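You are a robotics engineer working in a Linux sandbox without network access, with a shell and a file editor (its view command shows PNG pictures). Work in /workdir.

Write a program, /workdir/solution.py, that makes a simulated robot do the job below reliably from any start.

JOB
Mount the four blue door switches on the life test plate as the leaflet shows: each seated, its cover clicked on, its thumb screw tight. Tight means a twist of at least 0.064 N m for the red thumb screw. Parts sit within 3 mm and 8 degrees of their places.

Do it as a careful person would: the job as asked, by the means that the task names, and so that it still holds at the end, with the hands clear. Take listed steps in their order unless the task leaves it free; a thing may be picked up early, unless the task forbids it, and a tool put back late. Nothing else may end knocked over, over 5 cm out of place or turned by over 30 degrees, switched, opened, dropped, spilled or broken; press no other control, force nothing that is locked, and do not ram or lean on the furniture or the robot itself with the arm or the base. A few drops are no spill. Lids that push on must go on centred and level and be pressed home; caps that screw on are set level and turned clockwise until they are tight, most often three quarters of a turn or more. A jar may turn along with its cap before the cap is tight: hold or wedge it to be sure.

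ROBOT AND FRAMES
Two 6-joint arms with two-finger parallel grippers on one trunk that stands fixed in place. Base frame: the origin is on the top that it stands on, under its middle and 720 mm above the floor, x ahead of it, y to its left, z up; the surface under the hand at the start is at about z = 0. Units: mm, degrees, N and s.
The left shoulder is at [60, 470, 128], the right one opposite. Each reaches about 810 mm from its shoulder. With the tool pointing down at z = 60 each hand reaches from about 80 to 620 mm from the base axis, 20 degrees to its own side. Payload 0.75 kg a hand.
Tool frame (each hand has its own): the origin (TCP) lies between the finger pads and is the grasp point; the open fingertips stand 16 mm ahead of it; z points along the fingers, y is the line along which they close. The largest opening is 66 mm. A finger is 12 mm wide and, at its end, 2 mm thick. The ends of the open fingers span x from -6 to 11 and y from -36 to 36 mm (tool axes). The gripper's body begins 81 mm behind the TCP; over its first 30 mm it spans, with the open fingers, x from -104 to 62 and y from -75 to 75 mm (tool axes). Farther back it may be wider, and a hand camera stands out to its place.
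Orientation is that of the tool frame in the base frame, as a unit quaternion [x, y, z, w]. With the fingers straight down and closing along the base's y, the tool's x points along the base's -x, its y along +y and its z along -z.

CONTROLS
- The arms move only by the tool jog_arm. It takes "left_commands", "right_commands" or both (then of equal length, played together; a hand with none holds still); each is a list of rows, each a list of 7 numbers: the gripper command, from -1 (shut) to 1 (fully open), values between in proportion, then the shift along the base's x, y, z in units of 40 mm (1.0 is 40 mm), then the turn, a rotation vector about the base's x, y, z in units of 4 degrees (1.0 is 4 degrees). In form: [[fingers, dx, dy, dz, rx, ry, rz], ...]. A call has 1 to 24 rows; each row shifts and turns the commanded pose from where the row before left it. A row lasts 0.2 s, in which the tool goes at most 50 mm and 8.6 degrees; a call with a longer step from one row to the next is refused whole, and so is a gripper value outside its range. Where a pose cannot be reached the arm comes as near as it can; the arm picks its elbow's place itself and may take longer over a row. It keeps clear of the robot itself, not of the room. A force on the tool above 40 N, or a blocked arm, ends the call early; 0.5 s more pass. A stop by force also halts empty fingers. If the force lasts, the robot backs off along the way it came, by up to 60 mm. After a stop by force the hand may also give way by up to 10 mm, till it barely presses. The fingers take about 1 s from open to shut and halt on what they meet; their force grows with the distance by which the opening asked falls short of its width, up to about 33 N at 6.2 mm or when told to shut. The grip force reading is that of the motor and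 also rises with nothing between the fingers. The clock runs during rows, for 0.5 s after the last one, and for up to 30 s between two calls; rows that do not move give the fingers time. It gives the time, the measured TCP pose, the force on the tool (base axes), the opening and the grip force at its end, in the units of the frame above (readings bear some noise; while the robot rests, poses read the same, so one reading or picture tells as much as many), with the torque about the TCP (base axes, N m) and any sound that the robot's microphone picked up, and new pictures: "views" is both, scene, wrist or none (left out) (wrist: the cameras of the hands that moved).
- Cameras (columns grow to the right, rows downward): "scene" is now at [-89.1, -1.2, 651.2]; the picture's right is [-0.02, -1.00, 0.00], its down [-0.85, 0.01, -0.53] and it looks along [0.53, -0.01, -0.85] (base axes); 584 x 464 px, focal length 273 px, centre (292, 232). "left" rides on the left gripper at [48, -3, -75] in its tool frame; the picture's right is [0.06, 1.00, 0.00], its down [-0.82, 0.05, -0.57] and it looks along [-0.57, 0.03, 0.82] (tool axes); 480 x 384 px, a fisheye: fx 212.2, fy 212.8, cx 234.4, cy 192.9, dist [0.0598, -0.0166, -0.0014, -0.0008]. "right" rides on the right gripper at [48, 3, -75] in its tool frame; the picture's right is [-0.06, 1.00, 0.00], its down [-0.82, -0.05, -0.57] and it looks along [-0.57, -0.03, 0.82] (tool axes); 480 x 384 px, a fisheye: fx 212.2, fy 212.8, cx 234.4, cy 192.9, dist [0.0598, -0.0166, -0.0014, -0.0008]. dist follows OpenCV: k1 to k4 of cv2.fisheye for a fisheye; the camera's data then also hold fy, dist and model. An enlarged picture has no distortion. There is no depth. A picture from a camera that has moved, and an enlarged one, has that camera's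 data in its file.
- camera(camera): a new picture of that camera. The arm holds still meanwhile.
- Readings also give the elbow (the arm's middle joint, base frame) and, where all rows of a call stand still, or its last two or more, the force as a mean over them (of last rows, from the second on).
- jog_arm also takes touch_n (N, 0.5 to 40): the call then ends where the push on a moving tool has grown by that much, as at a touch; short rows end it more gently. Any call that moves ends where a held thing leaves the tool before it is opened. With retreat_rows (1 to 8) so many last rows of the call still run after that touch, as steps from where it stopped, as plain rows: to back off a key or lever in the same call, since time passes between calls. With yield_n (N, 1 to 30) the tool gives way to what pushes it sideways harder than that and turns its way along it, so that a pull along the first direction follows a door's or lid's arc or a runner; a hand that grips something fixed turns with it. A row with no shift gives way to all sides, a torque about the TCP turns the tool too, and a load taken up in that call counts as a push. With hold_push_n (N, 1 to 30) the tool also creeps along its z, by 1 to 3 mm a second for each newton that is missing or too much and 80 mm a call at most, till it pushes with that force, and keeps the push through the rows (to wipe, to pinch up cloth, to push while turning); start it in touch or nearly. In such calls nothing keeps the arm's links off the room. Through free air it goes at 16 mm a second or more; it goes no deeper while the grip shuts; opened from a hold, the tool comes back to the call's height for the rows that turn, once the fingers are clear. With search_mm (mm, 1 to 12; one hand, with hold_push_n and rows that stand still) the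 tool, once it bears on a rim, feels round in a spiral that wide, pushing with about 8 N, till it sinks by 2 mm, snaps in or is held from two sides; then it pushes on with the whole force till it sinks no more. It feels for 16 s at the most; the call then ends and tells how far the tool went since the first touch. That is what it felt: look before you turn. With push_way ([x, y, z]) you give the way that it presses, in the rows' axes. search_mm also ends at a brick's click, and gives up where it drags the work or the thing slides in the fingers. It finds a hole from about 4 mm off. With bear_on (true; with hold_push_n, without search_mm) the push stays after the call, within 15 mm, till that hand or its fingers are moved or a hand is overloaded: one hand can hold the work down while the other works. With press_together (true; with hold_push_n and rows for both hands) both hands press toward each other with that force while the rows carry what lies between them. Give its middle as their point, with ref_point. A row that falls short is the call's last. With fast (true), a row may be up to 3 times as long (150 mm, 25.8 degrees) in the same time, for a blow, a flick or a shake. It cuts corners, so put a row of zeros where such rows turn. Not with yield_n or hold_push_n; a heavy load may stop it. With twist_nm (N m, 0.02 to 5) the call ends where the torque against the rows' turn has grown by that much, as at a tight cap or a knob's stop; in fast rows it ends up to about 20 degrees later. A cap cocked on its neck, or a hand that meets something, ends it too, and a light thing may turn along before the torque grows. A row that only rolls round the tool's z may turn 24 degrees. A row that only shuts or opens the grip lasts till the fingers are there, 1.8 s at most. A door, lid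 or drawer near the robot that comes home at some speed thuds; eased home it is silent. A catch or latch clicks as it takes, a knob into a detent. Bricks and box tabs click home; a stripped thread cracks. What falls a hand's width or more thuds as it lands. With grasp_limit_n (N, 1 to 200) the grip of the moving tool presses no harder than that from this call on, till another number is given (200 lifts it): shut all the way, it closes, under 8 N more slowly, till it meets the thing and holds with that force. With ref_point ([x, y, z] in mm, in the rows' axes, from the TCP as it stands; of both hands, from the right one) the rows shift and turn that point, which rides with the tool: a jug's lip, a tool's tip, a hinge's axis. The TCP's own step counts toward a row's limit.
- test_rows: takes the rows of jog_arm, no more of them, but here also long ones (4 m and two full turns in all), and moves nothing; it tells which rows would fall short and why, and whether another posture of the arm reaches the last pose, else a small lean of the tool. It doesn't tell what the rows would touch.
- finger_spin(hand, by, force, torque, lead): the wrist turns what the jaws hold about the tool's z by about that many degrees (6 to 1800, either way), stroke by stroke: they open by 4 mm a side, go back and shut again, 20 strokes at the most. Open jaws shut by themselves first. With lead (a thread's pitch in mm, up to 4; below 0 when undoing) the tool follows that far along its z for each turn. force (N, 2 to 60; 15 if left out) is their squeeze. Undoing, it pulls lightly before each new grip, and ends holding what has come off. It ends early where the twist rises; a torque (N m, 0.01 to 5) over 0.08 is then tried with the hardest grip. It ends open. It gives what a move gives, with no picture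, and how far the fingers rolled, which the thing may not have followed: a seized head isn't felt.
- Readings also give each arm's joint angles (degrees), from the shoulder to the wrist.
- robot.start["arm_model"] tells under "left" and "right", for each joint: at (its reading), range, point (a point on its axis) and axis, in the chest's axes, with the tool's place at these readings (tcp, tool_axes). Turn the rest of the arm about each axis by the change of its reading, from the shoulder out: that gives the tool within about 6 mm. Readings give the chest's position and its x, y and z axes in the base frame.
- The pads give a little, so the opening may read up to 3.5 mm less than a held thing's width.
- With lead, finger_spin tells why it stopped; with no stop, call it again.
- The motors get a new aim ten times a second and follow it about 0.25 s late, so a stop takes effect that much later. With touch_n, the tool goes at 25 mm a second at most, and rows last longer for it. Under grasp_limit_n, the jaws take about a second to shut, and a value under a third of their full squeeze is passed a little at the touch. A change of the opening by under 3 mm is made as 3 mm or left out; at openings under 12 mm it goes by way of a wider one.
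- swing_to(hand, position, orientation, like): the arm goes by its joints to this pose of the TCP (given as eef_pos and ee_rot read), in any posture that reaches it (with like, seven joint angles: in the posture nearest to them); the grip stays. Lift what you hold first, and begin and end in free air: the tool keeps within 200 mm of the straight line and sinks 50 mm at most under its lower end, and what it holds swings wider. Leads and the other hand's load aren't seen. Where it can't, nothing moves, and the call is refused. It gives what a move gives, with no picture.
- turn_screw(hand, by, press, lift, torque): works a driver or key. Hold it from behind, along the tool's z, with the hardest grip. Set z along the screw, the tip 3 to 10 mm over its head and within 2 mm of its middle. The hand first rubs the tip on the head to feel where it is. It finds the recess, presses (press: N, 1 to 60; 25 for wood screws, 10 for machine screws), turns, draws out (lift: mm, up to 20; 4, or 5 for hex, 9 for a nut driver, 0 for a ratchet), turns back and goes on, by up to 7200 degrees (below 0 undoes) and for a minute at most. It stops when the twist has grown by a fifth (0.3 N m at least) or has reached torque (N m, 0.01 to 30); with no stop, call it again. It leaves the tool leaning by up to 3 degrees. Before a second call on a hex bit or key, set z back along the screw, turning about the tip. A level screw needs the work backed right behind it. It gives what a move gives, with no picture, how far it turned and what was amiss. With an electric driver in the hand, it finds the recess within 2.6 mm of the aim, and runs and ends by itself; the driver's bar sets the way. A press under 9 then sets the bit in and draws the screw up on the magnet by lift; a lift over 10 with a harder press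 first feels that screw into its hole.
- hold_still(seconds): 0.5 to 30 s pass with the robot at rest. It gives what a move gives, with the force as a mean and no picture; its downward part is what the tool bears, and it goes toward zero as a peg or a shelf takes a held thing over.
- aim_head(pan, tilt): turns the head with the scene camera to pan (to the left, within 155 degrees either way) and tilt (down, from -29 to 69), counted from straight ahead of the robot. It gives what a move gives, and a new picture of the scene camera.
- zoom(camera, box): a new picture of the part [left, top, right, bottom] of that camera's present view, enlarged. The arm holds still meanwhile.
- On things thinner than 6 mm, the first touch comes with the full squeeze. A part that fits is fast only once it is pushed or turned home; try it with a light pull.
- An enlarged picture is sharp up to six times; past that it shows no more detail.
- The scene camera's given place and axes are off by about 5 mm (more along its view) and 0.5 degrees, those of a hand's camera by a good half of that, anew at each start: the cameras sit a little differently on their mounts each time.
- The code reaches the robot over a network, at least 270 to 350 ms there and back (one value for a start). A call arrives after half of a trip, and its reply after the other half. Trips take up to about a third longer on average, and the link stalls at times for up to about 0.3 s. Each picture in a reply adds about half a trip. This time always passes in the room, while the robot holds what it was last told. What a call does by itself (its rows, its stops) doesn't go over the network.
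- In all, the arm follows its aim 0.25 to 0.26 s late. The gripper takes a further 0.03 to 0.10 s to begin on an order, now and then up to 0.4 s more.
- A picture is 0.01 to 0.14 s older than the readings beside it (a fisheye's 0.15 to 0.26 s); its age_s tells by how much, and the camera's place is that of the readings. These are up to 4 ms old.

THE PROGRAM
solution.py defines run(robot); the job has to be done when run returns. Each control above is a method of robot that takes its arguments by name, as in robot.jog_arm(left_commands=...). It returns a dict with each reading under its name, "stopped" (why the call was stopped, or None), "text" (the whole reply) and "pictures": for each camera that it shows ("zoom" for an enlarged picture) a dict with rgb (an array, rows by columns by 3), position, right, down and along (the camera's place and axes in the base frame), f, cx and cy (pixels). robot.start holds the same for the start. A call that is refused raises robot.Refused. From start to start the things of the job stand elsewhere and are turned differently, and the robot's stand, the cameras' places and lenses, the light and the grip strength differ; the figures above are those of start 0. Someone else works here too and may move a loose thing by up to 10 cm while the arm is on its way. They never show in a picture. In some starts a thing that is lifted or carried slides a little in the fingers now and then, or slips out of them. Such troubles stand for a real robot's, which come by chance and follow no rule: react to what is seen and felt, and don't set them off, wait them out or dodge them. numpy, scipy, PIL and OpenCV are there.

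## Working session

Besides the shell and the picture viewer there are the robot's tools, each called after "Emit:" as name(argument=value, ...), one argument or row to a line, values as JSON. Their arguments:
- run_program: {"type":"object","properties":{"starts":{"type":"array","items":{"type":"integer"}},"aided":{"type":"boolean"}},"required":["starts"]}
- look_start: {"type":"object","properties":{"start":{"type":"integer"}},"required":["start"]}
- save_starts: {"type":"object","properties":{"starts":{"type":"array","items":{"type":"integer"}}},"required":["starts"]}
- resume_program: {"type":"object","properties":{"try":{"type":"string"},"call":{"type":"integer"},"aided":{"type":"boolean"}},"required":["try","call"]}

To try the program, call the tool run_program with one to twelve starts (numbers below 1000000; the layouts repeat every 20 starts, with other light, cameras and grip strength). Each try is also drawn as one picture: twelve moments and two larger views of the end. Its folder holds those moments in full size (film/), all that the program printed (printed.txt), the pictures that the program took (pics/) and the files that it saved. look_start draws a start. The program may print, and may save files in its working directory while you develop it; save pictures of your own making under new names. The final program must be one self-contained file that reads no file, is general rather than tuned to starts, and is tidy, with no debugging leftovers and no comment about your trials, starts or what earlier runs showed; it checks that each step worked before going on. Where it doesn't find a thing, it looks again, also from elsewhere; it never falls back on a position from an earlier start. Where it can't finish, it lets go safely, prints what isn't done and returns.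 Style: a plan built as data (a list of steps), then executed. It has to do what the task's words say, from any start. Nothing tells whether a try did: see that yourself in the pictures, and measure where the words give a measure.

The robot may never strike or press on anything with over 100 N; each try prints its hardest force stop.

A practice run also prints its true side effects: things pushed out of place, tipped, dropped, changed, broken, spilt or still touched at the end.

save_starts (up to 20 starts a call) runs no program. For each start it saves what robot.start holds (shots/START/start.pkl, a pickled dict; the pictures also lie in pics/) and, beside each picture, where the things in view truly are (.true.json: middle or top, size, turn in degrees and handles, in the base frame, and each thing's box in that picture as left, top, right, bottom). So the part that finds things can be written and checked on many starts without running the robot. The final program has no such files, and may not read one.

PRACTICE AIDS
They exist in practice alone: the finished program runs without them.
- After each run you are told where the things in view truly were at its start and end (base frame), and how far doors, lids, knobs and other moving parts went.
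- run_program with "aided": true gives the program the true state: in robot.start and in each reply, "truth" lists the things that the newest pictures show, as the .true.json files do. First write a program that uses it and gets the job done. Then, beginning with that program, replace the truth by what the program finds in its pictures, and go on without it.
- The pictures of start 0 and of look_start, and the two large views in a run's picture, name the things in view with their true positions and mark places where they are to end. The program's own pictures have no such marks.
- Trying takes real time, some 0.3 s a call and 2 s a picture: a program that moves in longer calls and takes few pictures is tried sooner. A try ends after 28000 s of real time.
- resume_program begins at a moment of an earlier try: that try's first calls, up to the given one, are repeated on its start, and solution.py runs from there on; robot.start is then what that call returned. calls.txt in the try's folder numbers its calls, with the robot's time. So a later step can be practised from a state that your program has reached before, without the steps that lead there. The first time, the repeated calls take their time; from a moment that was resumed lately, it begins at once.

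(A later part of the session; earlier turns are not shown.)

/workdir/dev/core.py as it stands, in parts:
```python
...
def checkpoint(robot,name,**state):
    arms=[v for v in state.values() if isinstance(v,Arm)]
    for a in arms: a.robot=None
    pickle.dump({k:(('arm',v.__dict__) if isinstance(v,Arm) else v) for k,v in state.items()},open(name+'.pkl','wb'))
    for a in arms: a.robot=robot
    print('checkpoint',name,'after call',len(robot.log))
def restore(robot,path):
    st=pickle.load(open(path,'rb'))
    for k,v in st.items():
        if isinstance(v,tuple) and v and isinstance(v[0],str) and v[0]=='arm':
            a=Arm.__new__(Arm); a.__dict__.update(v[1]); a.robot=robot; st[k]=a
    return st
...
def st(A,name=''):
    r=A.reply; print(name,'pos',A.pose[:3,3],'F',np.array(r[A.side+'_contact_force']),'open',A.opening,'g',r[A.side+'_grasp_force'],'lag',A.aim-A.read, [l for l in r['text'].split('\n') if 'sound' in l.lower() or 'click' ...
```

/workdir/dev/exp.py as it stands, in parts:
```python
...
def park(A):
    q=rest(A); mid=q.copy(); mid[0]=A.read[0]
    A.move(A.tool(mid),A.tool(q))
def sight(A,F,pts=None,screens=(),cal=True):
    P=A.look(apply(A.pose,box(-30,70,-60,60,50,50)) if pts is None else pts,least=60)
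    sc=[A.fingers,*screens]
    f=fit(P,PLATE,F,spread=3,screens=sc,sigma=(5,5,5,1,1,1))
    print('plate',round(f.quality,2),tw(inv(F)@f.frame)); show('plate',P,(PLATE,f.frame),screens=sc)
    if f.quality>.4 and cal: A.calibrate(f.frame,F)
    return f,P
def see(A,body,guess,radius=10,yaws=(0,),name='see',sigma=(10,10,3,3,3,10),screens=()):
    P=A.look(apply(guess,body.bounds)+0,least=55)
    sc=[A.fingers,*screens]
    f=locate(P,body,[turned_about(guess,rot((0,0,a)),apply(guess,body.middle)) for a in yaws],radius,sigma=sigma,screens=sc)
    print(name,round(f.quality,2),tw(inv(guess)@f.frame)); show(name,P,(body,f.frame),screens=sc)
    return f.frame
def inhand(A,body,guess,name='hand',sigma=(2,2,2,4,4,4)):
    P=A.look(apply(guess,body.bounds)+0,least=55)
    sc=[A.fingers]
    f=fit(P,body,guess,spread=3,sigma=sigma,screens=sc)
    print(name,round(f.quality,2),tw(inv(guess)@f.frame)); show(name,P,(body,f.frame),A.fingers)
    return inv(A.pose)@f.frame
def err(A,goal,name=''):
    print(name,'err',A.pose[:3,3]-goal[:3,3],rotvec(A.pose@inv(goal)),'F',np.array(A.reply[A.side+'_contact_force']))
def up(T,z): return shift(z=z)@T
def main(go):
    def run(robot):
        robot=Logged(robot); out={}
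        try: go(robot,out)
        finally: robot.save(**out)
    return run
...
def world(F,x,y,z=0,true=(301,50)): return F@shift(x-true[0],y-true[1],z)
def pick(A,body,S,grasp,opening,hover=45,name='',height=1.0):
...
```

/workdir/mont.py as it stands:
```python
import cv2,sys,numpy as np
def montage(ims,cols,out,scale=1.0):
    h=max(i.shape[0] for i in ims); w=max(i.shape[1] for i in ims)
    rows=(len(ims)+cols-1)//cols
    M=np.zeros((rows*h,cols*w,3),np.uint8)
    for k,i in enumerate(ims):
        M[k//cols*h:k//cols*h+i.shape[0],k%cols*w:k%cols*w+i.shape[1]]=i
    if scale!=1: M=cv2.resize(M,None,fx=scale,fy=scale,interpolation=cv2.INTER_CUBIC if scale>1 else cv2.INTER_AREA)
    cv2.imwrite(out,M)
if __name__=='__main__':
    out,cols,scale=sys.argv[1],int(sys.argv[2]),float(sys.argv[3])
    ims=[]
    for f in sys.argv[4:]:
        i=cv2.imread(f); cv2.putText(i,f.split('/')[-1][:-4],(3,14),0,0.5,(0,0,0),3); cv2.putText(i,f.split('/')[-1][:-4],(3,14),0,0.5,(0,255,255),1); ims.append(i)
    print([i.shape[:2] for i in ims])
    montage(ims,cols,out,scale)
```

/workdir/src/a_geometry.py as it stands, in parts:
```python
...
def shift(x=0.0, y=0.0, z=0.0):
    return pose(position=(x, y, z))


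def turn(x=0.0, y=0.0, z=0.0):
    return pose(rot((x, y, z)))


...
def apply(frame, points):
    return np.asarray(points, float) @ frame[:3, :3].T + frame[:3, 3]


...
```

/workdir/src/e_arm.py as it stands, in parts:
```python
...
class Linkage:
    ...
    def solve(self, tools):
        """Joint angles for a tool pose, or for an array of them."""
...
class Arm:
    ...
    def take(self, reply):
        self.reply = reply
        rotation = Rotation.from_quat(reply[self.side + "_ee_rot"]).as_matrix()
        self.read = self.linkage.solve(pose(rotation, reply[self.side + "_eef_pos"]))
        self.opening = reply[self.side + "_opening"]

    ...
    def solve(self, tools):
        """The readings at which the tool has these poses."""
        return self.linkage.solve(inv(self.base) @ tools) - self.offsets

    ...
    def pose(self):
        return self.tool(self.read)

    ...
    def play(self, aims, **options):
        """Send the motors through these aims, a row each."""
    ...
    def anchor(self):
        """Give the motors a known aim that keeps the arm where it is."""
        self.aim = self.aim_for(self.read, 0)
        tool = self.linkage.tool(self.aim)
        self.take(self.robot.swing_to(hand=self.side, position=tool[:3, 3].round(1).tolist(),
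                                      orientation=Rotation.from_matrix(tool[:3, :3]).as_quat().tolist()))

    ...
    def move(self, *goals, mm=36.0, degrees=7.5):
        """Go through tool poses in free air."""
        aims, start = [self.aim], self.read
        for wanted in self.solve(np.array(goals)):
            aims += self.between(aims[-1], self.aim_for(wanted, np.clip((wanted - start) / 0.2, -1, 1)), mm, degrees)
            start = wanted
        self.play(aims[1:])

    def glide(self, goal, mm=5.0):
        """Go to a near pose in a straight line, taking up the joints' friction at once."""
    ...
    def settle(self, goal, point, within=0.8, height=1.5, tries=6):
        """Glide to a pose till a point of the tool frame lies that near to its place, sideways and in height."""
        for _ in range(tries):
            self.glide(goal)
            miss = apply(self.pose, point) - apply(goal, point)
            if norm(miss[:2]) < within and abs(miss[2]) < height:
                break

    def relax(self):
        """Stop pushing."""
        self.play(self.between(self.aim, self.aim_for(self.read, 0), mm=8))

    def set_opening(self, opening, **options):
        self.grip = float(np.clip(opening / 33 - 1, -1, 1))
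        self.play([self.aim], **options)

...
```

```bash
cd /workdir; cat runs/021_start0/printed.txt | head -40; python3 mont.py pics/m.png 5 0.6 runs/021_start0/o*.png
```

```text
plate [304.51  50.76   2.62  -0.28  -0.68   0.45]
mount 0.680453511678388 [ 1.25  2.11 -1.7   0.06  0.21  0.1 ]
plate 0.75 [-1.94 -5.67 -5.03 -2.23 -2.67  3.25]
plate 0.71 [ 1.51 -0.67 -0.1  -0.27 -0.62 -0.22]
plate 0.77 [ 0.44  0.63  0.28  0.13 -0.16 -0.01]
plate 0.78 [-0.12  0.24  0.06  0.05 -0.12  0.09]
mount 0.7257708836404665 [ 1.56  1.04 -2.06 -0.07  0.19  0.  ]
plate 0.7 [-4.02  7.42 -1.8   2.02  0.3  -1.53]
plate 0.7 [ 0.47 -0.63  0.19 -0.04 -0.04 -0.01]
plate 0.7 [-0.06  0.93 -0.17 -0.13  0.1   0.1 ]
plate 0.74 [ 0.51 -0.08 -0.04 -0.12 -0.22 -0.04]
checkpoint cal after call 41
 0.77 [-1.17 -0.62 -2.26  0.15 -0.65 -0.57]
12 err [-0.37 -0.82  0.04] [ 0.1  -0.04  0.05] F [ 0.9 -0.7  1. ]
3 err [-1.03 -0.14  0.88] [ 0.08 -0.15  0.06] F [ 0.3 -0.8  0.6]
settled err [-0.81 -0.14  0.86] [ 0.16  0.18 -0.07] F [-1.1  0.2  0.6]
shut pos [351.19 330.79  32.47] F [-0.3 -1.1  0.9] open 16.4 g 33.9 lag [-0.31 -0.25 -0.29  0.15 -0.13 -0.29] 
 err [-0.8   0.86  0.87] [ 0.09 -0.03 -0.1 ] F [ 0.2 -0.2 -1.5]
 pos [349.9  331.97  62.65] F [ 0.2 -0.2 -1.5] open 16.4 g 33.2 lag [ 0.   -1.01 -1.05  0.15  0.01  0.04] 
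hand 0.59 [-0.54 -0.01 -1.17  0.38  0.28  0.72]
plate 0.72 [ 0.03  0.35  0.36  0.34 -0.18 -0.07]
hand 0.57 [ 0.37 -0.79  1.32 -1.29  1.13  0.23]
18 err [ 0.06  0.39 -0.99] [0.05 0.02 0.06] F [ 1.1 -1.7 -0.1]
10 err [ 0.02 -0.11 12.67] [-0.52 -0.32 -0.05] F [ 2.1 -1.7  5.1]
4 err [ 0.07 -0.82  7.01] [-0.75 -0.43 -0.04] F [ 2.1 -2.1  1.9]
-2 err [-0.07 -0.72  1.91] [-0.76 -0.43  0.08] F [ 1.9 -2.   2.4]
relaxed err [ 0.33 -1.02  0.82] [-0.87 -0.43 -0.03] F [ 2.1 -2.8  0.3]
open pos [308.64 -28.36  47.87] F [ 1.2 -1.9  0.8] open 30.4 g 0.0 lag [ 0.   -1.57 -0.61  0.03  0.32  0.1 ] 
see 0.68 [-0.51 -0.78  0.5  -1.3   0.82 -0.82]
 0.8 [-0.88 -1.01 -1.   -0.94  0.1   0.46]
12 err [-1.7   0.73 -0.48] [ 0.29  0.05 -0.21] F [-0.4  0.4  1.6]
3 err [-1.2  -0.13 -0.55] [-0.06 -0.01  0.24] F [ 0.2 -0.7  1.3]
settled err [-0.59  0.3  -0.44] [0.06 0.17 0.24] F [-0.8 -0.5  1.2]
shut pos [184.3  285.72  29.69] F [-0.9  0.4  0.6] open 16.4 g 33.2 lag [-0.33 -0.26 -0.41  0.11 -0.37 -0.45] 
 err [-1.11  0.81 -0.35] [ 0.23  0.2  -0.15] F [-0.5 -0.6 -1.8]
 pos [183.58 286.23  60.  ] F [-0.5 -0.6 -1.8] open 16.4 g 33.1 lag [-0.02 -0.53 -0.97  0.02 -0.22 -0.13] 
hand 0.6 [-1.54  0.57  1.08  0.97  0.06 -0.38]
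plate 0.55 [ 0.17 -0.19  0.14  0.16  0.24  0.01]
hand 0.59 [ 0.33  0.58  0.21  0.82 -0.33  0.69]
18 err [-0.38 -0.47 -0.56] [-0.04 -0.07 -0.22] F [ 0.7 -2.4 -0.6]
[(480, 480), (480, 480), (480, 480), (480, 480), (480, 480), (480, 480), (480, 480), (480, 480), (480, 480), (480, 480)]
```

View /workdir/pics/m.png

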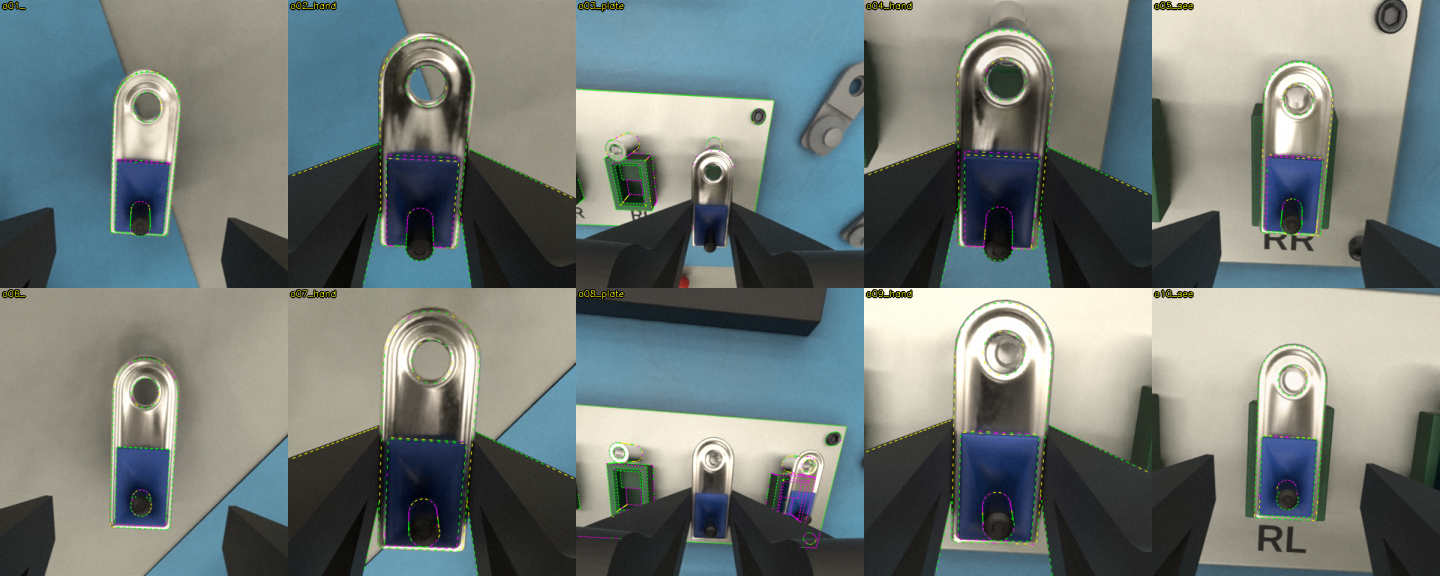

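```bash
cd /workdir; cat > solution.py <<'EOF'
import sys; sys.path.insert(0,'/workdir/dev')
from exp import *
def go(robot,out):
    s=restore(robot,'/workdir/runs/021_start0/seated.pkl'); L,R,F=s['L'],s['R'],s['F']
    L.move(up(L.pose,60)); park(L)
    A=R
    grasp=shift(9,0,17.2)@turn(z=180)@DOWN@shift(x=-2.5)
    H=pick(A,COVER,world(F,349,-103)@turn(z=-22)@shift(x=-13.5),grasp,40,height=.7)
    sw=F@shift(-.5,-78,13.5); seat=sw@shift(z=24); T=seat@inv(H)
    A.move(up(A.pose,60),up(T,60),up(T,30)); A.play([A.aim])
    sight(A,F,screens=[(COVER,A.pose@H),(SWITCH,sw),(SWITCH,sw@shift(y=52))])
    H=inhand(A,COVER,A.pose@H); foot=H[:3,3]
    at=lambda x,z:seat@shift(x,0,z)@inv(H)
    A.settle(at(0,18),foot); err(A,at(0,0),18)
    checkpoint(robot,'over',L=L,R=R,F=F,H=H)
    for z in (12,8,5,3,1,-1,-3,-5,-7,-10,-13):
        A.glide(at(0,z),mm=3); err(A,at(0,0),z); t=A.reply['text']; print([l for l in t.split('\n') if not l.startswith(('left','right','chest','head','clock'))])
        if z in (3,-5,-13): inhand(A,COVER,A.pose@H)
    A.relax(); err(A,at(0,0),'relaxed')
    A.set_opening(34); st(A,'open')
    A.glide(up(T,40))
    see(A,COVER,seat,radius=3,screens=[(PLATE,F)])
    checkpoint(robot,'cover',L=L,R=R,F=F)
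run=main(go)
EOF
```

```text
(no output)
```

Emit:
resume_program(
  try="021_start0",
  call=89,
)

```text
start 0: the program ran to its end; ended at 233 s after 41 calls; force stops 0; side effects: none; picture: runs/022_start0/film.png
truly, at the start (base frame, mm): blue door switch middle [144.0, 188.0, 8.0], turned -172.0 degrees; blue door switch middle [338.0, 334.0, 14.0], turned 157.0 degrees; blue door switch middle [440.0, 180.0, 8.0], turned -134.0 degrees; blue door switch middle [181.0, 288.0, 8.0], turned 122.0 degrees; grey switch cover middle [349.0, -103.0, 8.0], turned -22.0 degrees; red thumb screw middle [464.0, -62.0, 10.0], turned 23.0 degrees; grey switch cover middle [199.0, -109.0, 8.0], turned 41.0 degrees; red thumb screw middle [313.0, -226.0, 10.0], turned -30.0 degrees; grey switch cover middle [422.0, -143.0, 8.0], turned -11.0 degrees; red thumb screw middle [141.0, 76.0, 10.0], turned -107.0 degrees; grey switch cover middle [276.0, -162.0, 8.0], turned -32.0 degrees; red thumb screw middle [209.0, 10.0, 10.0], turned 51.0 degrees; black rubber boot middle [388.0, -570.0, 11.0], turned -90.0 degrees; leaflet middle [587.0, -470.0, 133.0], turned -90.0 degrees; coil spring middle [373.0, -319.0, 23.0], turned -90.0 degrees; brown switch housing middle [290.0, -568.0, 18.0], turned -78.0 degrees
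truly, at the end (base frame, mm): blue door switch middle [144.0, 188.0, 8.0], turned -172.0 degrees; blue door switch middle [314.0, -28.0, 28.0], turned -1.0 degrees; blue door switch middle [440.0, 180.0, 8.0], turned -134.0 degrees; blue door switch middle [314.0, 24.0, 28.0], turned 0.0 degrees; grey switch cover middle [315.0, -27.0, 48.0], turned 0.0 degrees; red thumb screw middle [464.0, -62.0, 10.0], turned 23.0 degrees; grey switch cover middle [199.0, -109.0, 8.0], turned 41.0 degrees; red thumb screw middle [313.0, -226.0, 10.0], turned -30.0 degrees; grey switch cover middle [422.0, -143.0, 8.0], turned -11.0 degrees; red thumb screw middle [141.0, 76.0, 10.0], turned -107.0 degrees; grey switch cover middle [276.0, -162.0, 8.0], turned -32.0 degrees; red thumb screw middle [209.0, 10.0, 10.0], turned 51.0 degrees; boot tip middle [301.0, -27.0, 58.0], slid to 0.0 (shut 0.0, open 4.0); switch plunger middle [300.0, 24.0, 47.0], slid to 0.0 (shut 0.0, open 8.0); boot tip middle [264.0, -155.0, 18.0], slid to 0.0 (shut 0.0, open 4.0); screw holder middle [418.0, 50.0, 8.0], turned -90.0 degrees
truly, parts that move: switch plunger slides from 0 (shut) to 8 (open) mm: 0 at the start, 0 to 0 on the way, 0 at the end; boot tip slides from 0 (shut) to 4 (open) mm: 0 at the start, 0 to 0 on the way, 0 at the end
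 0.85 [ 0.52  0.09  0.74 -0.23  1.29 -0.18]
12 err [-1.17 -0.59  1.07] [ 0.15 -0.13 -0.08] F [0.1 0.7 1.5]
3 err [0.1  0.65 1.98] [ 0.36 -0.19 -0.14] F [-0.2  1.1  0.1]
settled err [0.13 0.14 1.14] [ 0.02 -0.14 -0.04] F [ 0.3 -1.1  1.3]
shut pos [347.95 -99.13  18.86] F [-0.9 -0.3  1.2] open 21.4 g 33.0 lag [-0.05 -0.48 -0.61 -0.05  0.08 -0.26] 
 err [0.14 0.37 1.08] [-0.01  0.08 -0.04] F [-0.5  0.3 -1.7]
 pos [348.24 -99.11  48.87] F [-0.5  0.3 -1.7] open 21.4 g 32.9 lag [ 0.03 -1.97 -0.7  -0.14 -0.17 -0.07] 
hand 0.81 [ 0.3   0.59 -0.94 -0.    0.11 -0.46]
plate 0.72 [ 0.09  0.38  0.36  0.24  0.52 -0.02]
hand 0.79 [ 0.02 -0.09 -0.12 -0.11 -0.56 -0.01]
18 err [ 0.49 -0.27 19.4 ] [-0.1  -0.23 -0.04] F [0.5 0.8 1.1]
checkpoint over after call 23
12 err [ 0.4  -0.55 13.1 ] [-0.1  -0.24 -0.1 ] F [-0.6 -0.6  0.8]
[]
8 err [ 0.19 -0.94  8.68] [-0.22 -0.25 -0.01] F [0.4 0.3 1.1]
[]
5 err [ 0.52 -0.61  6.02] [ 0.01 -0.14 -0.04] F [-0.7  0.8  0.1]
[]
3 err [0.84 0.28 4.53] [ 0.23 -0.25 -0.06] F [-0.2 -0.1  0.7]
[]
hand 0.8 [ 1.03  0.33 -0.01 -0.08 -0.74 -0.09]
1 err [0.64 0.08 3.63] [ 0.24 -0.26  0.16] F [ 1.5 -0.2  4.7]
[]
-1 err [0.85 0.27 3.42] [ 0.35 -0.37  0.15] F [-0.4 -0.4  7.3]
[]
-3 err [0.86 0.28 3.34] [ 0.47 -0.37  0.15] F [ 0.1 -1.6 11.7]
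[]
-5 err [0.88 0.27 3.44] [ 0.7  -0.48  0.13] F [-1.8 -2.2 11. ]
[]
hand 0.81 [ 0.78  0.57  0.27 -0.19 -0.14 -0.09]
-7 err [0.88 0.26 3.32] [ 0.7  -0.6   0.13] F [-1.3 -2.5 13.5]
[]
-10 err [0.9  0.25 3.33] [ 0.93 -0.71  0.11] F [-1.8 -3.8 14.5]
[]
-13 err [0.7  0.55 3.13] [ 0.93 -0.71  0.11] F [-5.3 -6.8 18.1]
[]
hand 0.82 [ 0.72  0.24  0.62 -1.45  0.3   0.11]
relaxed err [ 0.58 -0.25  3.01] [ 0.7  -0.72  0.23] F [ 0.1 -1.1 -0.5]
open pos [312.72 -25.48  58.9 ] F [-0.5  0.7 -0.3] open 33.5 g 0.0 lag [-0.02 -1.39 -0.41 -0.03  0.03  0.17] 
see 0.85 [ 1.92  1.05  4.31 -0.35 -0.15  0.38]
checkpoint cover after call 41
```

```bash
cd /workdir; cat runs/022_start0/printed.txt | head -12; python3 mont.py pics/m.png 4 0.7 runs/022_start0/o*.png
```

```text
 0.85 [ 0.52  0.09  0.74 -0.23  1.29 -0.18]
12 err [-1.17 -0.59  1.07] [ 0.15 -0.13 -0.08] F [0.1 0.7 1.5]
3 err [0.1  0.65 1.98] [ 0.36 -0.19 -0.14] F [-0.2  1.1  0.1]
settled err [0.13 0.14 1.14] [ 0.02 -0.14 -0.04] F [ 0.3 -1.1  1.3]
shut pos [347.95 -99.13  18.86] F [-0.9 -0.3  1.2] open 21.4 g 33.0 lag [-0.05 -0.48 -0.61 -0.05  0.08 -0.26] 
 err [0.14 0.37 1.08] [-0.01  0.08 -0.04] F [-0.5  0.3 -1.7]
 pos [348.24 -99.11  48.87] F [-0.5  0.3 -1.7] open 21.4 g 32.9 lag [ 0.03 -1.97 -0.7  -0.14 -0.17 -0.07] 
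hand 0.81 [ 0.3   0.59 -0.94 -0.    0.11 -0.46]
plate 0.72 [ 0.09  0.38  0.36  0.24  0.52 -0.02]
hand 0.79 [ 0.02 -0.09 -0.12 -0.11 -0.56 -0.01]
18 err [ 0.49 -0.27 19.4 ] [-0.1  -0.23 -0.04] F [0.5 0.8 1.1]
checkpoint over after call 23
[(480, 480), (480, 480), (480, 480), (480, 480), (480, 480), (480, 480), (480, 480), (480, 480)]
```

View /workdir/pics/m.png

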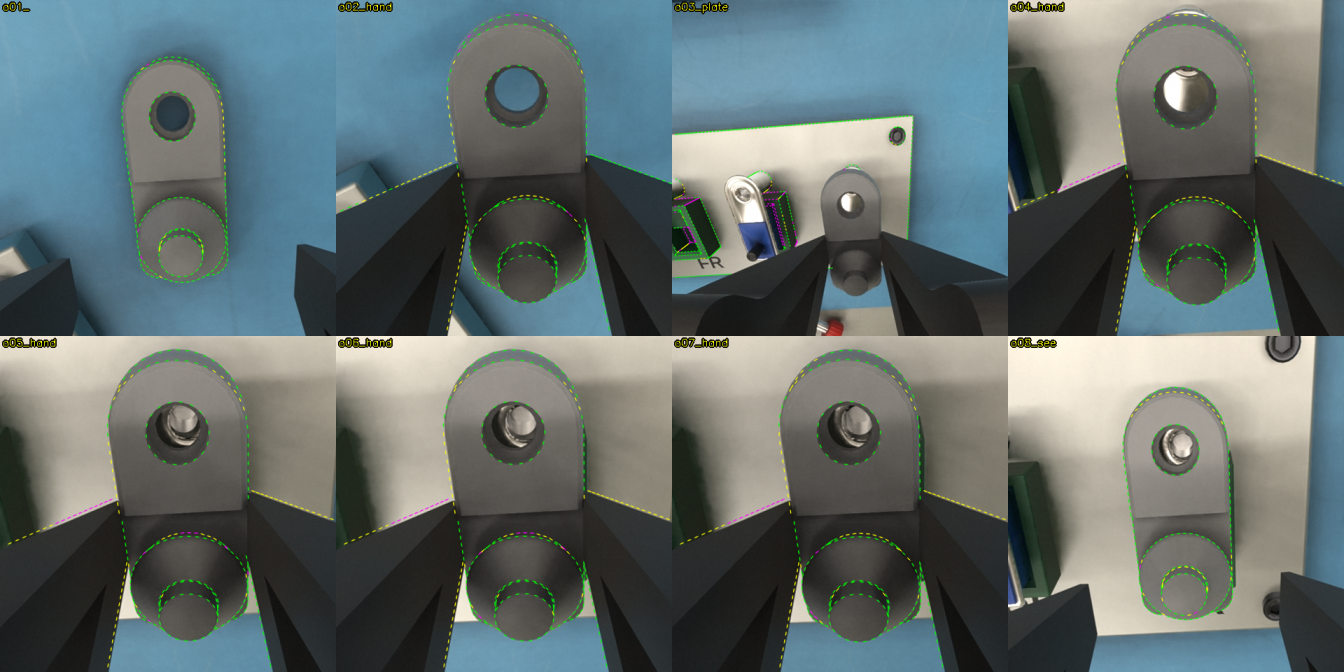

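```bash
cd /workdir; sed -n '108,116p' runs/022_start0/calls.txt; cat >> dev/exp.py <<'EOF'
def said(A): print('  said:',[l for l in A.reply['text'].split('\n') if not l.startswith(('left','right','chest','head'))],A.reply['stopped'])
def raw(A,n=3,**kw):
    A.take(A.robot.jog_arm(**{A.side+'_commands':[[A.grip,0,0,0,0,0,0]]*n},**kw)); said(A)
EOF
cat > solution.py <<'EOF'
import sys; sys.path.insert(0,'/workdir/dev')
from exp import *
def go(robot,out):
    s=restore(robot,'/workdir/runs/022_start0/over.pkl'); L,R,F,H=s['L'],s['R'],s['F'],s['H']
    A=R
    sw=F@shift(-.5,-78,13.5); seat=sw@shift(z=24); T=seat@inv(H)
    at=lambda x,z:seat@shift(x,0,z)@inv(H)
    for z in (12,8,5,3):
        A.glide(at(0,z),mm=3); err(A,at(0,0),z)
    raw(A,3,hold_push_n=22,search_mm=3); err(A,at(0,0),'search'); st(A)
    inhand(A,COVER,A.pose@H)
    raw(A,3); err(A,at(0,0),'still')
    raw(A,10,hold_push_n=30); err(A,at(0,0),'push'); st(A)
    raw(A,3); err(A,at(0,0),'still')
    A.set_opening(34); st(A,'open')
    A.glide(up(T,40)); err(A,up(T,40)); st(A)
    see(A,COVER,seat,radius=3,screens=[(PLATE,F)])
    checkpoint(robot,'cover',L=L,R=R,F=F)
run=main(go)
EOF
```

```text
108 199.7 s jog_arm
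109 200.8 s jog_arm
110 201.2 s zoom
111 202.4 s zoom
112 204.5 s jog_arm
113 206.2 s jog_arm
114 207.7 s jog_arm
115 209.2 s jog_arm
116 210.7 s jog_arm
```

Emit:
resume_program(
  try="022_start0",
  call=112,
)

```text
start 0: the program ran to its end; ended at 241 s after 12 calls; force stops 0; side effects: none; picture: runs/023_start0/film.png
truly, at the start (base frame, mm): blue door switch middle [144.0, 188.0, 8.0], turned -172.0 degrees; blue door switch middle [338.0, 334.0, 14.0], turned 157.0 degrees; blue door switch middle [440.0, 180.0, 8.0], turned -134.0 degrees; blue door switch middle [181.0, 288.0, 8.0], turned 122.0 degrees; grey switch cover middle [349.0, -103.0, 8.0], turned -22.0 degrees; red thumb screw middle [464.0, -62.0, 10.0], turned 23.0 degrees; grey switch cover middle [199.0, -109.0, 8.0], turned 41.0 degrees; red thumb screw middle [313.0, -226.0, 10.0], turned -30.0 degrees; grey switch cover middle [422.0, -143.0, 8.0], turned -11.0 degrees; red thumb screw middle [141.0, 76.0, 10.0], turned -107.0 degrees; grey switch cover middle [276.0, -162.0, 8.0], turned -32.0 degrees; red thumb screw middle [209.0, 10.0, 10.0], turned 51.0 degrees; black rubber boot middle [388.0, -570.0, 11.0], turned -90.0 degrees; leaflet middle [587.0, -470.0, 133.0], turned -90.0 degrees; coil spring middle [373.0, -319.0, 23.0], turned -90.0 degrees; brown switch housing middle [290.0, -568.0, 18.0], turned -78.0 degrees
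truly, at the end (base frame, mm): blue door switch middle [144.0, 188.0, 8.0], turned -172.0 degrees; blue door switch middle [314.0, -28.0, 28.0], turned 0.0 degrees; blue door switch middle [440.0, 180.0, 8.0], turned -134.0 degrees; blue door switch middle [314.0, 24.0, 28.0], turned 0.0 degrees; grey switch cover middle [314.0, -28.0, 45.0], turned 0.0 degrees; red thumb screw middle [464.0, -62.0, 10.0], turned 23.0 degrees; grey switch cover middle [199.0, -109.0, 8.0], turned 41.0 degrees; red thumb screw middle [313.0, -226.0, 10.0], turned -30.0 degrees; grey switch cover middle [422.0, -143.0, 8.0], turned -11.0 degrees; red thumb screw middle [141.0, 76.0, 10.0], turned -107.0 degrees; grey switch cover middle [276.0, -162.0, 8.0], turned -32.0 degrees; red thumb screw middle [209.0, 10.0, 10.0], turned 51.0 degrees; boot tip middle [300.0, -28.0, 55.0], slid to 0.0 (shut 0.0, open 4.0); switch plunger middle [300.0, -28.0, 47.0], slid to 0.0 (shut 0.0, open 8.0); switch plunger middle [300.0, 24.0, 47.0], slid to 0.0 (shut 0.0, open 8.0); boot tip middle [264.0, -155.0, 18.0], slid to 0.0 (shut 0.0, open 4.0)
truly, parts that move: switch plunger slides from 0 (shut) to 8 (open) mm: 0 at the start, 0 to 0 on the way, 0 at the end; boot tip slides from 0 (shut) to 4 (open) mm: 0 at the start, 0 to 0 on the way, 0 at the end
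12 err [ 0.4  -0.45 12.9 ] [-0.1  -0.24 -0.1 ] F [0.3 0.9 0.2]
8 err [ 0.3  -0.63  7.7 ] [-0.22 -0.14 -0.02] F [0.1 0.5 0.8]
5 err [ 0.12 -0.53  5.91] [ 0.   -0.25 -0.04] F [-0.2  0.8  0.6]
3 err [-0.68 -0.1   3.76] [-0.01  0.09 -0.17] F [-0.8 -1.4  0.8]
  said: ['clock: 228.1', 'the right tool went since the first touch: [-0.2, -2.1, -2.5]'] None
search err [-0.24 -1.43  0.8 ] [ 0.34 -0.49 -0.12] F [-0.9 -2.7  8. ]
 pos [311.17 -28.35  56.37] F [-0.9 -2.7  8. ] open 21.4 g 33.2 lag [-0.12 -0.1  -1.95  0.38  1.27 -0.46] 
hand 0.82 [ 0.86  0.44  0.83 -0.86  0.66 -0.16]
  said: ['clock: 230.4'] None
still err [-0.24 -1.23  0.8 ] [ 0.34 -0.49 -0.11] F [-0.4 -2.9  8.7]
  said: ['clock: 233.3', 'heard: snap'] None
push err [ 1.11  0.13 -2.53] [ 0.92 -1.06 -0.17] F [ -5.7 -10.   30.8]
 pos [312.53 -26.79  53.05] F [ -5.7 -10.   30.8] open 21.7 g 33.0 lag [-0.16 -0.17 -2.5   0.62  2.67 -0.62] 
  said: ['clock: 234.8'] None
still err [ 1.11  0.13 -2.53] [ 0.92 -1.06 -0.17] F [ -6.  -11.3  30.5]
open pos [311.1  -28.48  27.93] F [-0.6 -2.4  6.7] open 33.2 g 0.0 lag [-0.16 -2.44 -3.52  0.54  4.56 -0.63] 
 err [ -3.33  -3.24 -34.62] [-0.48 -0.14 -0.51] F [ 0.3  0.3 -0.8]
 pos [308.09 -30.16  60.95] F [ 0.3  0.3 -0.8] open 33.5 g 0.0 lag [-0.35 -3.14 -6.02  0.46  5.8  -1.15] 
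see 0.85 [ 1.18  0.56  0.61 -0.36 -0.12  0.  ]
checkpoint cover after call 12
```

```bash
cd /workdir; tail -2 runs/023_start0/calls.txt; cat >> dev/exp.py <<'EOF'
def screw_grasp(alpha,deep=5,along=31):
    a=np.radians(alpha); z=-np.array([np.cos(a),0,np.sin(a)]); x=np.array([np.sin(a),0,-np.cos(a)])
    return pose(np.c_[x,np.cross(z,x),z],(0,0,along))@shift(-2.5,0,deep-16)
def lying(F,x,y,yaw): return world(F,x,y,10.05)@turn(z=yaw)@turn(y=-90)@shift(z=-18.5)
EOF
cat > solution.py <<'EOF'
import sys; sys.path.insert(0,'/workdir/dev')
from exp import *
def go(robot,out):
    s=restore(robot,'/workdir/runs/023_start0/cover.pkl'); L,R,F=s['L'],s['R'],s['F']
    A=R
    A.move(up(A.pose,100)); A.anchor()
    S=lying(F,313,-226,-30); grasp=screw_grasp(35); print(A.solve(S@grasp))
    H=pick(A,SCREW,S,grasp,40)
    hole=F@shift(HOLE-.5,-78,38.2)
    for az in range(-180,180,30): print(az,A.solve(hole@turn(z=az)@grasp))
    checkpoint(robot,'held',L=L,R=R,F=F,H=H)
    seat=hole@turn(z=-90)
    T=seat@inv(H); sw=F@shift(-.5,-78,13.5)
    A.move(up(A.pose,80),up(T,60),up(T,25)); A.play([A.aim])
    sight(A,F,pts=apply(F,box(-20,50,-110,0,0,50)),screens=[(SCREW,A.pose@H),(SWITCH,sw),(COVER,sw@shift(z=24)),(SWITCH,sw@shift(y=52))])
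    H=inhand(A,SCREW,A.pose@H); foot=H[:3,3]
    see(A,COVER,sw@shift(z=24),radius=2,screens=[(SCREW,A.pose@H)])
    at=lambda x,z:seat@shift(x,0,z)@inv(H)
    A.settle(at(0,9),foot); err(A,at(0,0),9)
    checkpoint(robot,'over',L=L,R=R,F=F,H=H)
    for z in (5,2,0,-2,-4,-6,-8):
        A.glide(at(0,z),mm=3); err(A,at(0,0),z); said(A)
    inhand(A,SCREW,A.pose@H)
    A.relax(); err(A,at(0,0),'relaxed')
    A.set_opening(34); st(A,'open')
    see(A,SCREW,A.pose@H,radius=3)
    A.glide(A.pose@shift(z=-40))
    see(A,SCREW,seat,radius=3)
    checkpoint(robot,'stood',L=L,R=R,F=F)
run=main(go)
EOF
```

```text
123 240.2 s jog_arm
124 240.6 s zoom
```

Emit:
resume_program(
  try="023_start0",
  call=124,
)

```text
start 0: the program ran to its end; ended at 291 s after 32 calls; force stops 0; side effects: none; picture: runs/024_start0/film.png
truly, at the start (base frame, mm): blue door switch middle [144.0, 188.0, 8.0], turned -172.0 degrees; blue door switch middle [338.0, 334.0, 14.0], turned 157.0 degrees; blue door switch middle [440.0, 180.0, 8.0], turned -134.0 degrees; blue door switch middle [181.0, 288.0, 8.0], turned 122.0 degrees; grey switch cover middle [349.0, -103.0, 8.0], turned -22.0 degrees; red thumb screw middle [464.0, -62.0, 10.0], turned 23.0 degrees; grey switch cover middle [199.0, -109.0, 8.0], turned 41.0 degrees; red thumb screw middle [313.0, -226.0, 10.0], turned -30.0 degrees; grey switch cover middle [422.0, -143.0, 8.0], turned -11.0 degrees; red thumb screw middle [141.0, 76.0, 10.0], turned -107.0 degrees; grey switch cover middle [276.0, -162.0, 8.0], turned -32.0 degrees; red thumb screw middle [209.0, 10.0, 10.0], turned 51.0 degrees; black rubber boot middle [388.0, -570.0, 11.0], turned -90.0 degrees; leaflet middle [587.0, -470.0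, 133.0], turned -90.0 degrees; coil spring middle [373.0, -319.0, 23.0], turned -90.0 degrees; brown switch housing middle [290.0, -568.0, 18.0], turned -78.0 degrees
truly, at the end (base frame, mm): blue door switch middle [144.0, 188.0, 8.0], turned -172.0 degrees; blue door switch middle [314.0, -28.0, 28.0], turned -1.0 degrees; blue door switch middle [440.0, 180.0, 8.0], turned -134.0 degrees; blue door switch middle [314.0, 24.0, 28.0], turned 0.0 degrees; grey switch cover middle [314.0, -28.0, 45.0], turned -1.0 degrees; red thumb screw middle [464.0, -62.0, 10.0], turned 23.0 degrees; grey switch cover middle [199.0, -109.0, 8.0], turned 41.0 degrees; red thumb screw middle [327.0, -28.0, 56.0], turned -101.0 degrees; grey switch cover middle [422.0, -143.0, 8.0], turned -11.0 degrees; red thumb screw middle [141.0, 76.0, 10.0], turned -107.0 degrees; grey switch cover middle [276.0, -162.0, 8.0], turned -32.0 degrees; red thumb screw middle [209.0, 10.0, 10.0], turned 51.0 degrees; boot tip middle [300.0, -28.0, 55.0], slid to 0.0 (shut 0.0, open 4.0); switch plunger middle [300.0, -28.0, 47.0], slid to 0.0 (shut 0.0, open 8.0); switch plunger middle [300.0, 24.0, 47.0], slid to 0.0 (shut 0.0, open 8.0); boot tip middle [409.0, -140.0, 18.0], slid to 0.0 (shut 0.0, open 4.0)
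truly, parts that move: boot tip slides from 0 (shut) to 4 (open) mm: 0 at the start, 0 to 0 on the way, 0 at the end; switch plunger slides from 0 (shut) to 8 (open) mm: 0 at the start, 0 to 0 on the way, 0 at the end
6  15.64 121.8  -46.54  56.7  -56.41]
 0.65 [-1.71  0.68 -1.87  0.12  0.31  0.24]
12 err [-0.51 -0.97  0.36] [ 0.   -0.09  0.22] F [0.  0.3 0.2]
3 err [ 0.41  0.1  -0.11] [-0.26 -0.19  0.22] F [-0.3  0.1  1.1]
settled err [0.28 0.46 0.59] [ 0.15 -0.2   0.08] F [-0.1  1.4  0.3]
shut pos [ 303.27 -216.22   14.92] F [-0.9  0.6  2.3] open 18.3 g 33.2 lag [-0.25 -0.64 -0.08  0.21  0.01 -0.16] 
 err [0.86 0.16 0.7 ] [-0.27 -0.15 -0.19] F [ 0.   0.1 -1.7]
 pos [ 303.38 -215.09   46.82] F [ 0.   0.1 -1.7] open 18.3 g 33.3 lag [ 0.12 -1.6  -0.49  0.01 -0.18 -0.28] 
hand 0.68 [ 0.01  0.32  0.95 -0.29 -1.96 -0.33]
-180 [ 78.77  30.69  92.85 -67.61  63.09 110.61]
-150 [ 72.66  19.23 112.91 -91.14  33.5  112.08]
-120 [  59.5    14.78  120.13  172.02    9.79 -178.7 ]
-90 [  46.64   19.58  111.99   82.52   34.73 -116.57]
-60 [  40.98   31.29   91.27   59.86   64.44 -115.51]
-30 [  41.76   47.99   59.98   47.58   94.51 -117.96]
0 [  46.32   72.83   11.45   45.34  129.15 -116.57]
30 [  52.83   73.3    11.45   28.14  144.24 -143.02]
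60 [ 60.16  73.49  11.45  -4.58 150.39 176.08]
90 [ 67.46  73.39  11.45 -36.48 143.49 135.94]
120 [ 73.89  72.99  11.45 -52.81 128.04 110.25]
150 [ 78.29  47.02  62.33 -54.83  92.82 113.01]
checkpoint held after call 11
plate 0.7 [-0.39  0.01  0.54  0.14  0.21  0.15]
hand 0.67 [ 0.7  -0.04 -0.33  0.29 -0.42 -0.24]
see 0.76 [ 0.89 -0.32  0.45 -0.53  0.67  0.57]
9 err [ 0.07 -0.21  9.82] [0.04 0.16 0.05] F [-1.3 -0.2  0.1]
checkpoint over after call 19
5 err [-0.43 -1.26  6.13] [ 0.09 -0.07 -0.1 ] F [-0.4 -1.   2.6]
  said: ['clock: 274.0'] None
2 err [ 0.74 -0.34  5.9 ] [ 0.38 -0.2  -0.37] F [-1.5 -1.7  2.5]
  said: ['clock: 275.6'] None
0 err [-0.09  1.44 -0.52] [0.17 0.09 0.06] F [ 2.4  2.9 -1.8]
  said: ['clock: 277.1'] None
-2 err [-0.09  1.54 -0.52] [0.17 0.09 0.06] F [1.9 4.1 0.8]
  said: ['clock: 278.4'] None
-4 err [-0.09  1.49 -0.53] [ 0.56 -0.1   0.04] F [-1.1 -0.4  3.6]
  said: ['clock: 279.9'] None
-6 err [-0.09  1.5  -0.52] [ 0.56 -0.18  0.18] F [-0.9 -2.7  7.2]
  said: ['clock: 281.5'] None
-8 err [-0.    1.45 -0.63] [ 0.92 -0.11  0.03] F [-3.7 -6.7  9.4]
  said: ['clock: 283.2'] None
hand 0.72 [ 0.4   0.31 -0.76 -0.21 -1.08 -0.24]
relaxed err [-0.13  1.58 -0.62] [ 0.81 -0.08  0.14] F [-0.3  0.7 -0.2]
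open pos [333.01 -33.84  76.22] F [ 1.  -0.3  0.2] open 34.1 g 0.2 lag [-0.07 -1.07 -0.31 -0.09  0.09  0.31] 
see 0.73 [ 0.93 -0.39 -1.36 -0.49 -1.43  1.13]
see 0.74 [-2.02  0.11 -1.17 -0.19  0.18  1.82]
checkpoint stood after call 32
```

```bash
cd /workdir; cat runs/024_start0/printed.txt | head -12; python3 mont.py pics/m.png 4 0.7 runs/024_start0/o*.png
```

```text
[ 67.76  15.64 121.8  -46.54  56.7  -56.41]
 0.65 [-1.71  0.68 -1.87  0.12  0.31  0.24]
12 err [-0.51 -0.97  0.36] [ 0.   -0.09  0.22] F [0.  0.3 0.2]
3 err [ 0.41  0.1  -0.11] [-0.26 -0.19  0.22] F [-0.3  0.1  1.1]
settled err [0.28 0.46 0.59] [ 0.15 -0.2   0.08] F [-0.1  1.4  0.3]
shut pos [ 303.27 -216.22   14.92] F [-0.9  0.6  2.3] open 18.3 g 33.2 lag [-0.25 -0.64 -0.08  0.21  0.01 -0.16] 
 err [0.86 0.16 0.7 ] [-0.27 -0.15 -0.19] F [ 0.   0.1 -1.7]
 pos [ 303.38 -215.09   46.82] F [ 0.   0.1 -1.7] open 18.3 g 33.3 lag [ 0.12 -1.6  -0.49  0.01 -0.18 -0.28] 
hand 0.68 [ 0.01  0.32  0.95 -0.29 -1.96 -0.33]
-180 [ 78.77  30.69  92.85 -67.61  63.09 110.61]
-150 [ 72.66  19.23 112.91 -91.14  33.5  112.08]
-120 [  59.5    14.78  120.13  172.02    9.79 -178.7 ]
[(480, 480), (480, 480), (480, 480), (480, 480), (480, 480), (480, 480), (480, 480), (480, 480)]
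```

View /workdir/pics/m.png

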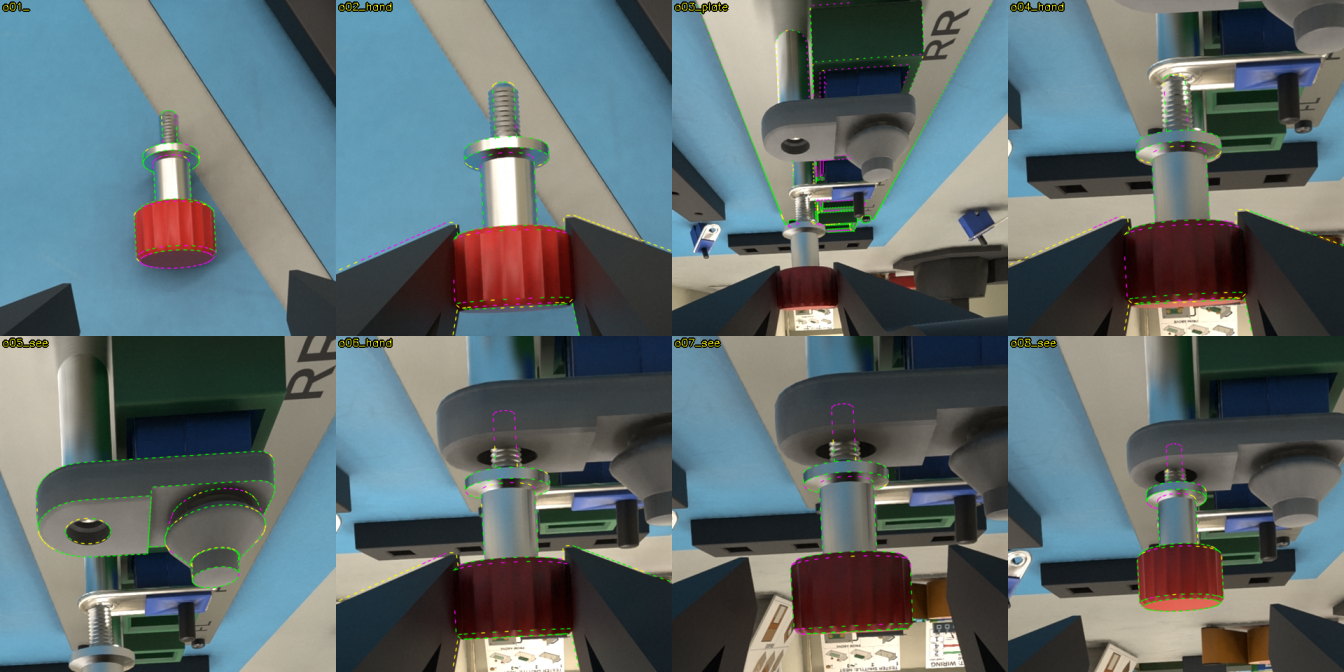

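```bash
cd /workdir; tail -1 runs/024_start0/calls.txt; cat > solution.py <<'EOF'
import sys; sys.path.insert(0,'/workdir/dev')
from exp import *
def go(robot,out):
    s=restore(robot,'/workdir/runs/024_start0/stood.pkl'); L,R,F=s['L'],s['R'],s['F']
    A=R
    S=F@shift(HOLE-.3,-78,37.5); G=S@shift(z=25+16-1)@turn(z=90)@DOWN@turn(z=0); sw=F@shift(-.5,-78,13.5)
    G=S@shift(z=25+16-1)@turn(z=-90)@DOWN
    print(A.solve(G))
    A.move(up(A.pose,50),up(G,60),up(G,35)); A.play([A.aim])
    sight(A,F,screens=[(SCREW,S),(SWITCH,sw),(COVER,sw@shift(z=24)),(SWITCH,sw@shift(y=52))])
    see(A,SCREW,S,radius=3,sigma=(1,1,1,5,5,.1))
    A.glide(up(G,10)); A.settle(G,(0,0,8)); err(A,G)
    checkpoint(robot,'ready',L=L,R=R,F=F)
    for k in range(4):
        r=robot.finger_spin(hand='right',by=720,force=15,torque=.1,lead=.7); A.take(r); said(A); err(A,G); st(A); print(r['right_joint angles'],r['right_moment'])
        see(A,SCREW,S,radius=5,sigma=(1,1,5,2,2,.1))
run=main(go)
EOF
```

```text
156 290.8 s zoom
```

Emit:
resume_program(
  try="024_start0",
  call=156,
)

```text
start 0: the program ran to its end; ended at 360 s after 19 calls; force stops 0; side effects: life cover is still touched; life cover boot is still touched; life screw is still touched; picture: runs/025_start0/film.png
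truly, at the start (base frame, mm): blue door switch middle [144.0, 188.0, 8.0], turned -172.0 degrees; blue door switch middle [338.0, 334.0, 14.0], turned 157.0 degrees; blue door switch middle [440.0, 180.0, 8.0], turned -134.0 degrees; blue door switch middle [181.0, 288.0, 8.0], turned 122.0 degrees; grey switch cover middle [349.0, -103.0, 8.0], turned -22.0 degrees; red thumb screw middle [464.0, -62.0, 10.0], turned 23.0 degrees; grey switch cover middle [199.0, -109.0, 8.0], turned 41.0 degrees; red thumb screw middle [313.0, -226.0, 10.0], turned -30.0 degrees; grey switch cover middle [422.0, -143.0, 8.0], turned -11.0 degrees; red thumb screw middle [141.0, 76.0, 10.0], turned -107.0 degrees; grey switch cover middle [276.0, -162.0, 8.0], turned -32.0 degrees; red thumb screw middle [209.0, 10.0, 10.0], turned 51.0 degrees; black rubber boot middle [388.0, -570.0, 11.0], turned -90.0 degrees; leaflet middle [587.0, -470.0, 133.0], turned -90.0 degrees; coil spring middle [373.0, -319.0, 23.0], turned -90.0 degrees; brown switch housing middle [290.0, -568.0, 18.0], turned -78.0 degrees
truly, at the end (base frame, mm): blue door switch middle [144.0, 188.0, 8.0], turned -172.0 degrees; blue door switch middle [314.0, -28.0, 29.0], turned 3.0 degrees; blue door switch middle [440.0, 180.0, 8.0], turned -134.0 degrees; blue door switch middle [314.0, 24.0, 28.0], turned 0.0 degrees; grey switch cover middle [316.0, -29.0, 49.0], turned 6.0 degrees; red thumb screw middle [464.0, -62.0, 10.0], turned 23.0 degrees; grey switch cover middle [199.0, -109.0, 8.0], turned 41.0 degrees; red thumb screw middle [327.0, -28.0, 56.0], turned 68.0 degrees; grey switch cover middle [422.0, -143.0, 8.0], turned -11.0 degrees; red thumb screw middle [141.0, 76.0, 10.0], turned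 -107.0 degrees; grey switch cover middle [276.0, -162.0, 8.0], turned -32.0 degrees; red thumb screw middle [209.0, 10.0, 10.0], turned 51.0 degrees; boot tip middle [305.0, -31.0, 59.0], slid to 2.1 (shut 0.0, open 4.0); switch plunger middle [300.0, 24.0, 47.0], slid to 0.0 (shut 0.0, open 8.0); screw holder middle [418.0, 50.0, 8.0], turned -90.0 degrees; boot tip middle [409.0, -140.0, 18.0], slid to 0.0 (shut 0.0, open 4.0)
truly, parts that move: boot tip slides from 0 (shut) to 4 (open) mm: 0 at the start, 0 to 2.1 on the way, 0 at the end; switch plunger slides from 0 (shut) to 8 (open) mm: 0 at the start, 0 to 0 on the way, 0 at the end
[ 59.99  35.98  65.58  -3.44  78.75 146.74]
plate 0.8 [-0.03  0.24 -0.08  0.15 -0.3  -0.01]
see 0.43 [-0.08 -1.13 -1.19 -2.49  0.68  0.  ]
 err [ 0.19 -0.45  1.15] [0.06 0.01 0.05] F [-1.6 -2.1 -0.4]
checkpoint ready after call 11
  said: ['clock: 350.0', 'fingers rolled: 180.0', 'strokes: 2', 'stopped: the grip shut on nothing'] the grip shut on nothing
 err [-8.76  4.1  -5.07] [  4.36  -2.86 175.53] F [-2.5  0.7 -1.9]
 pos [323.56 -22.92  72.43] F [-2.5  0.7 -1.9] open 37.8 g 13.1 lag [  0.3   -1.03  -2.37  -3.49   1.44 176.71] 
[59.8, 35.9, 0.0, 66.8, 0.0, 77.3, -29.9] [0.07, 0.13, -0.1]
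see 0.59 [ 0.9   0.7  -1.42 -0.43  0.15  0.  ]
  said: ['clock: 353.2', 'fingers rolled: 0.0', 'strokes: 0', 'stopped: the jaws are shut, and hold nothing'] the jaws are shut, and hold nothing
 err [-7.84  3.4  -3.83] [  6.2   -2.48 175.13] F [-2.8 -1.  -0.4]
 pos [324.49 -23.62  73.67] F [-2.8 -1.  -0.4] open 36.3 g 15.2 lag [  0.79  -1.56  -1.22  -4.44  -0.   176.98] 
[59.3, 36.4, 0.0, 65.8, 0.9, 78.7, -30.1] [0.04, 0.2, -0.05]
see 0.57 [ 0.39  0.65 -1.6  -0.07  0.09 -0.  ]
  said: ['clock: 356.4', 'fingers rolled: 0.0', 'strokes: 0', 'stopped: the jaws are shut, and hold nothing'] the jaws are shut, and hold nothing
 err [-7.31  3.51 -3.35] [  8.41  -1.97 174.79] F [-3.4 -1.3 -1.1]
 pos [325.02 -23.51  74.15] F [-3.4 -1.3 -1.1] open 35.6 g 16.1 lag [  1.25  -2.42   0.32  -5.53  -1.72 177.31] 
[58.9, 37.2, 0.0, 64.3, 1.9, 80.3, -30.5] [0.02, 0.17, -0.11]
see 0.54 [ 0.61  0.73 -1.66 -0.07  0.    0.  ]
  said: ['clock: 359.6', 'fingers rolled: 0.0', 'strokes: 0', 'stopped: the jaws are shut, and hold nothing'] the jaws are shut, and hold nothing
 err [-6.99  3.35 -3.18] [  9.27  -1.85 174.69] F [-3.1 -1.8 -0.7]
 pos [325.34 -23.67  74.32] F [-3.1 -1.8 -0.7] open 35.3 g 16.4 lag [  1.46  -2.7    0.82  -5.97  -2.31 177.5 ] 
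[58.6, 37.6, 0.0, 63.7, 2.5, 81.0, -30.7] [0.03, 0.22, -0.09]
see 0.55 [ 0.34  0.87 -1.56 -0.02 -0.05  0.  ]
```

```bash
cd /workdir; python3 mont.py pics/m.png 3 0.7 runs/025_start0/o*.png
```

```text
[(480, 480), (480, 480), (480, 480), (480, 480), (480, 480), (480, 480)]
```

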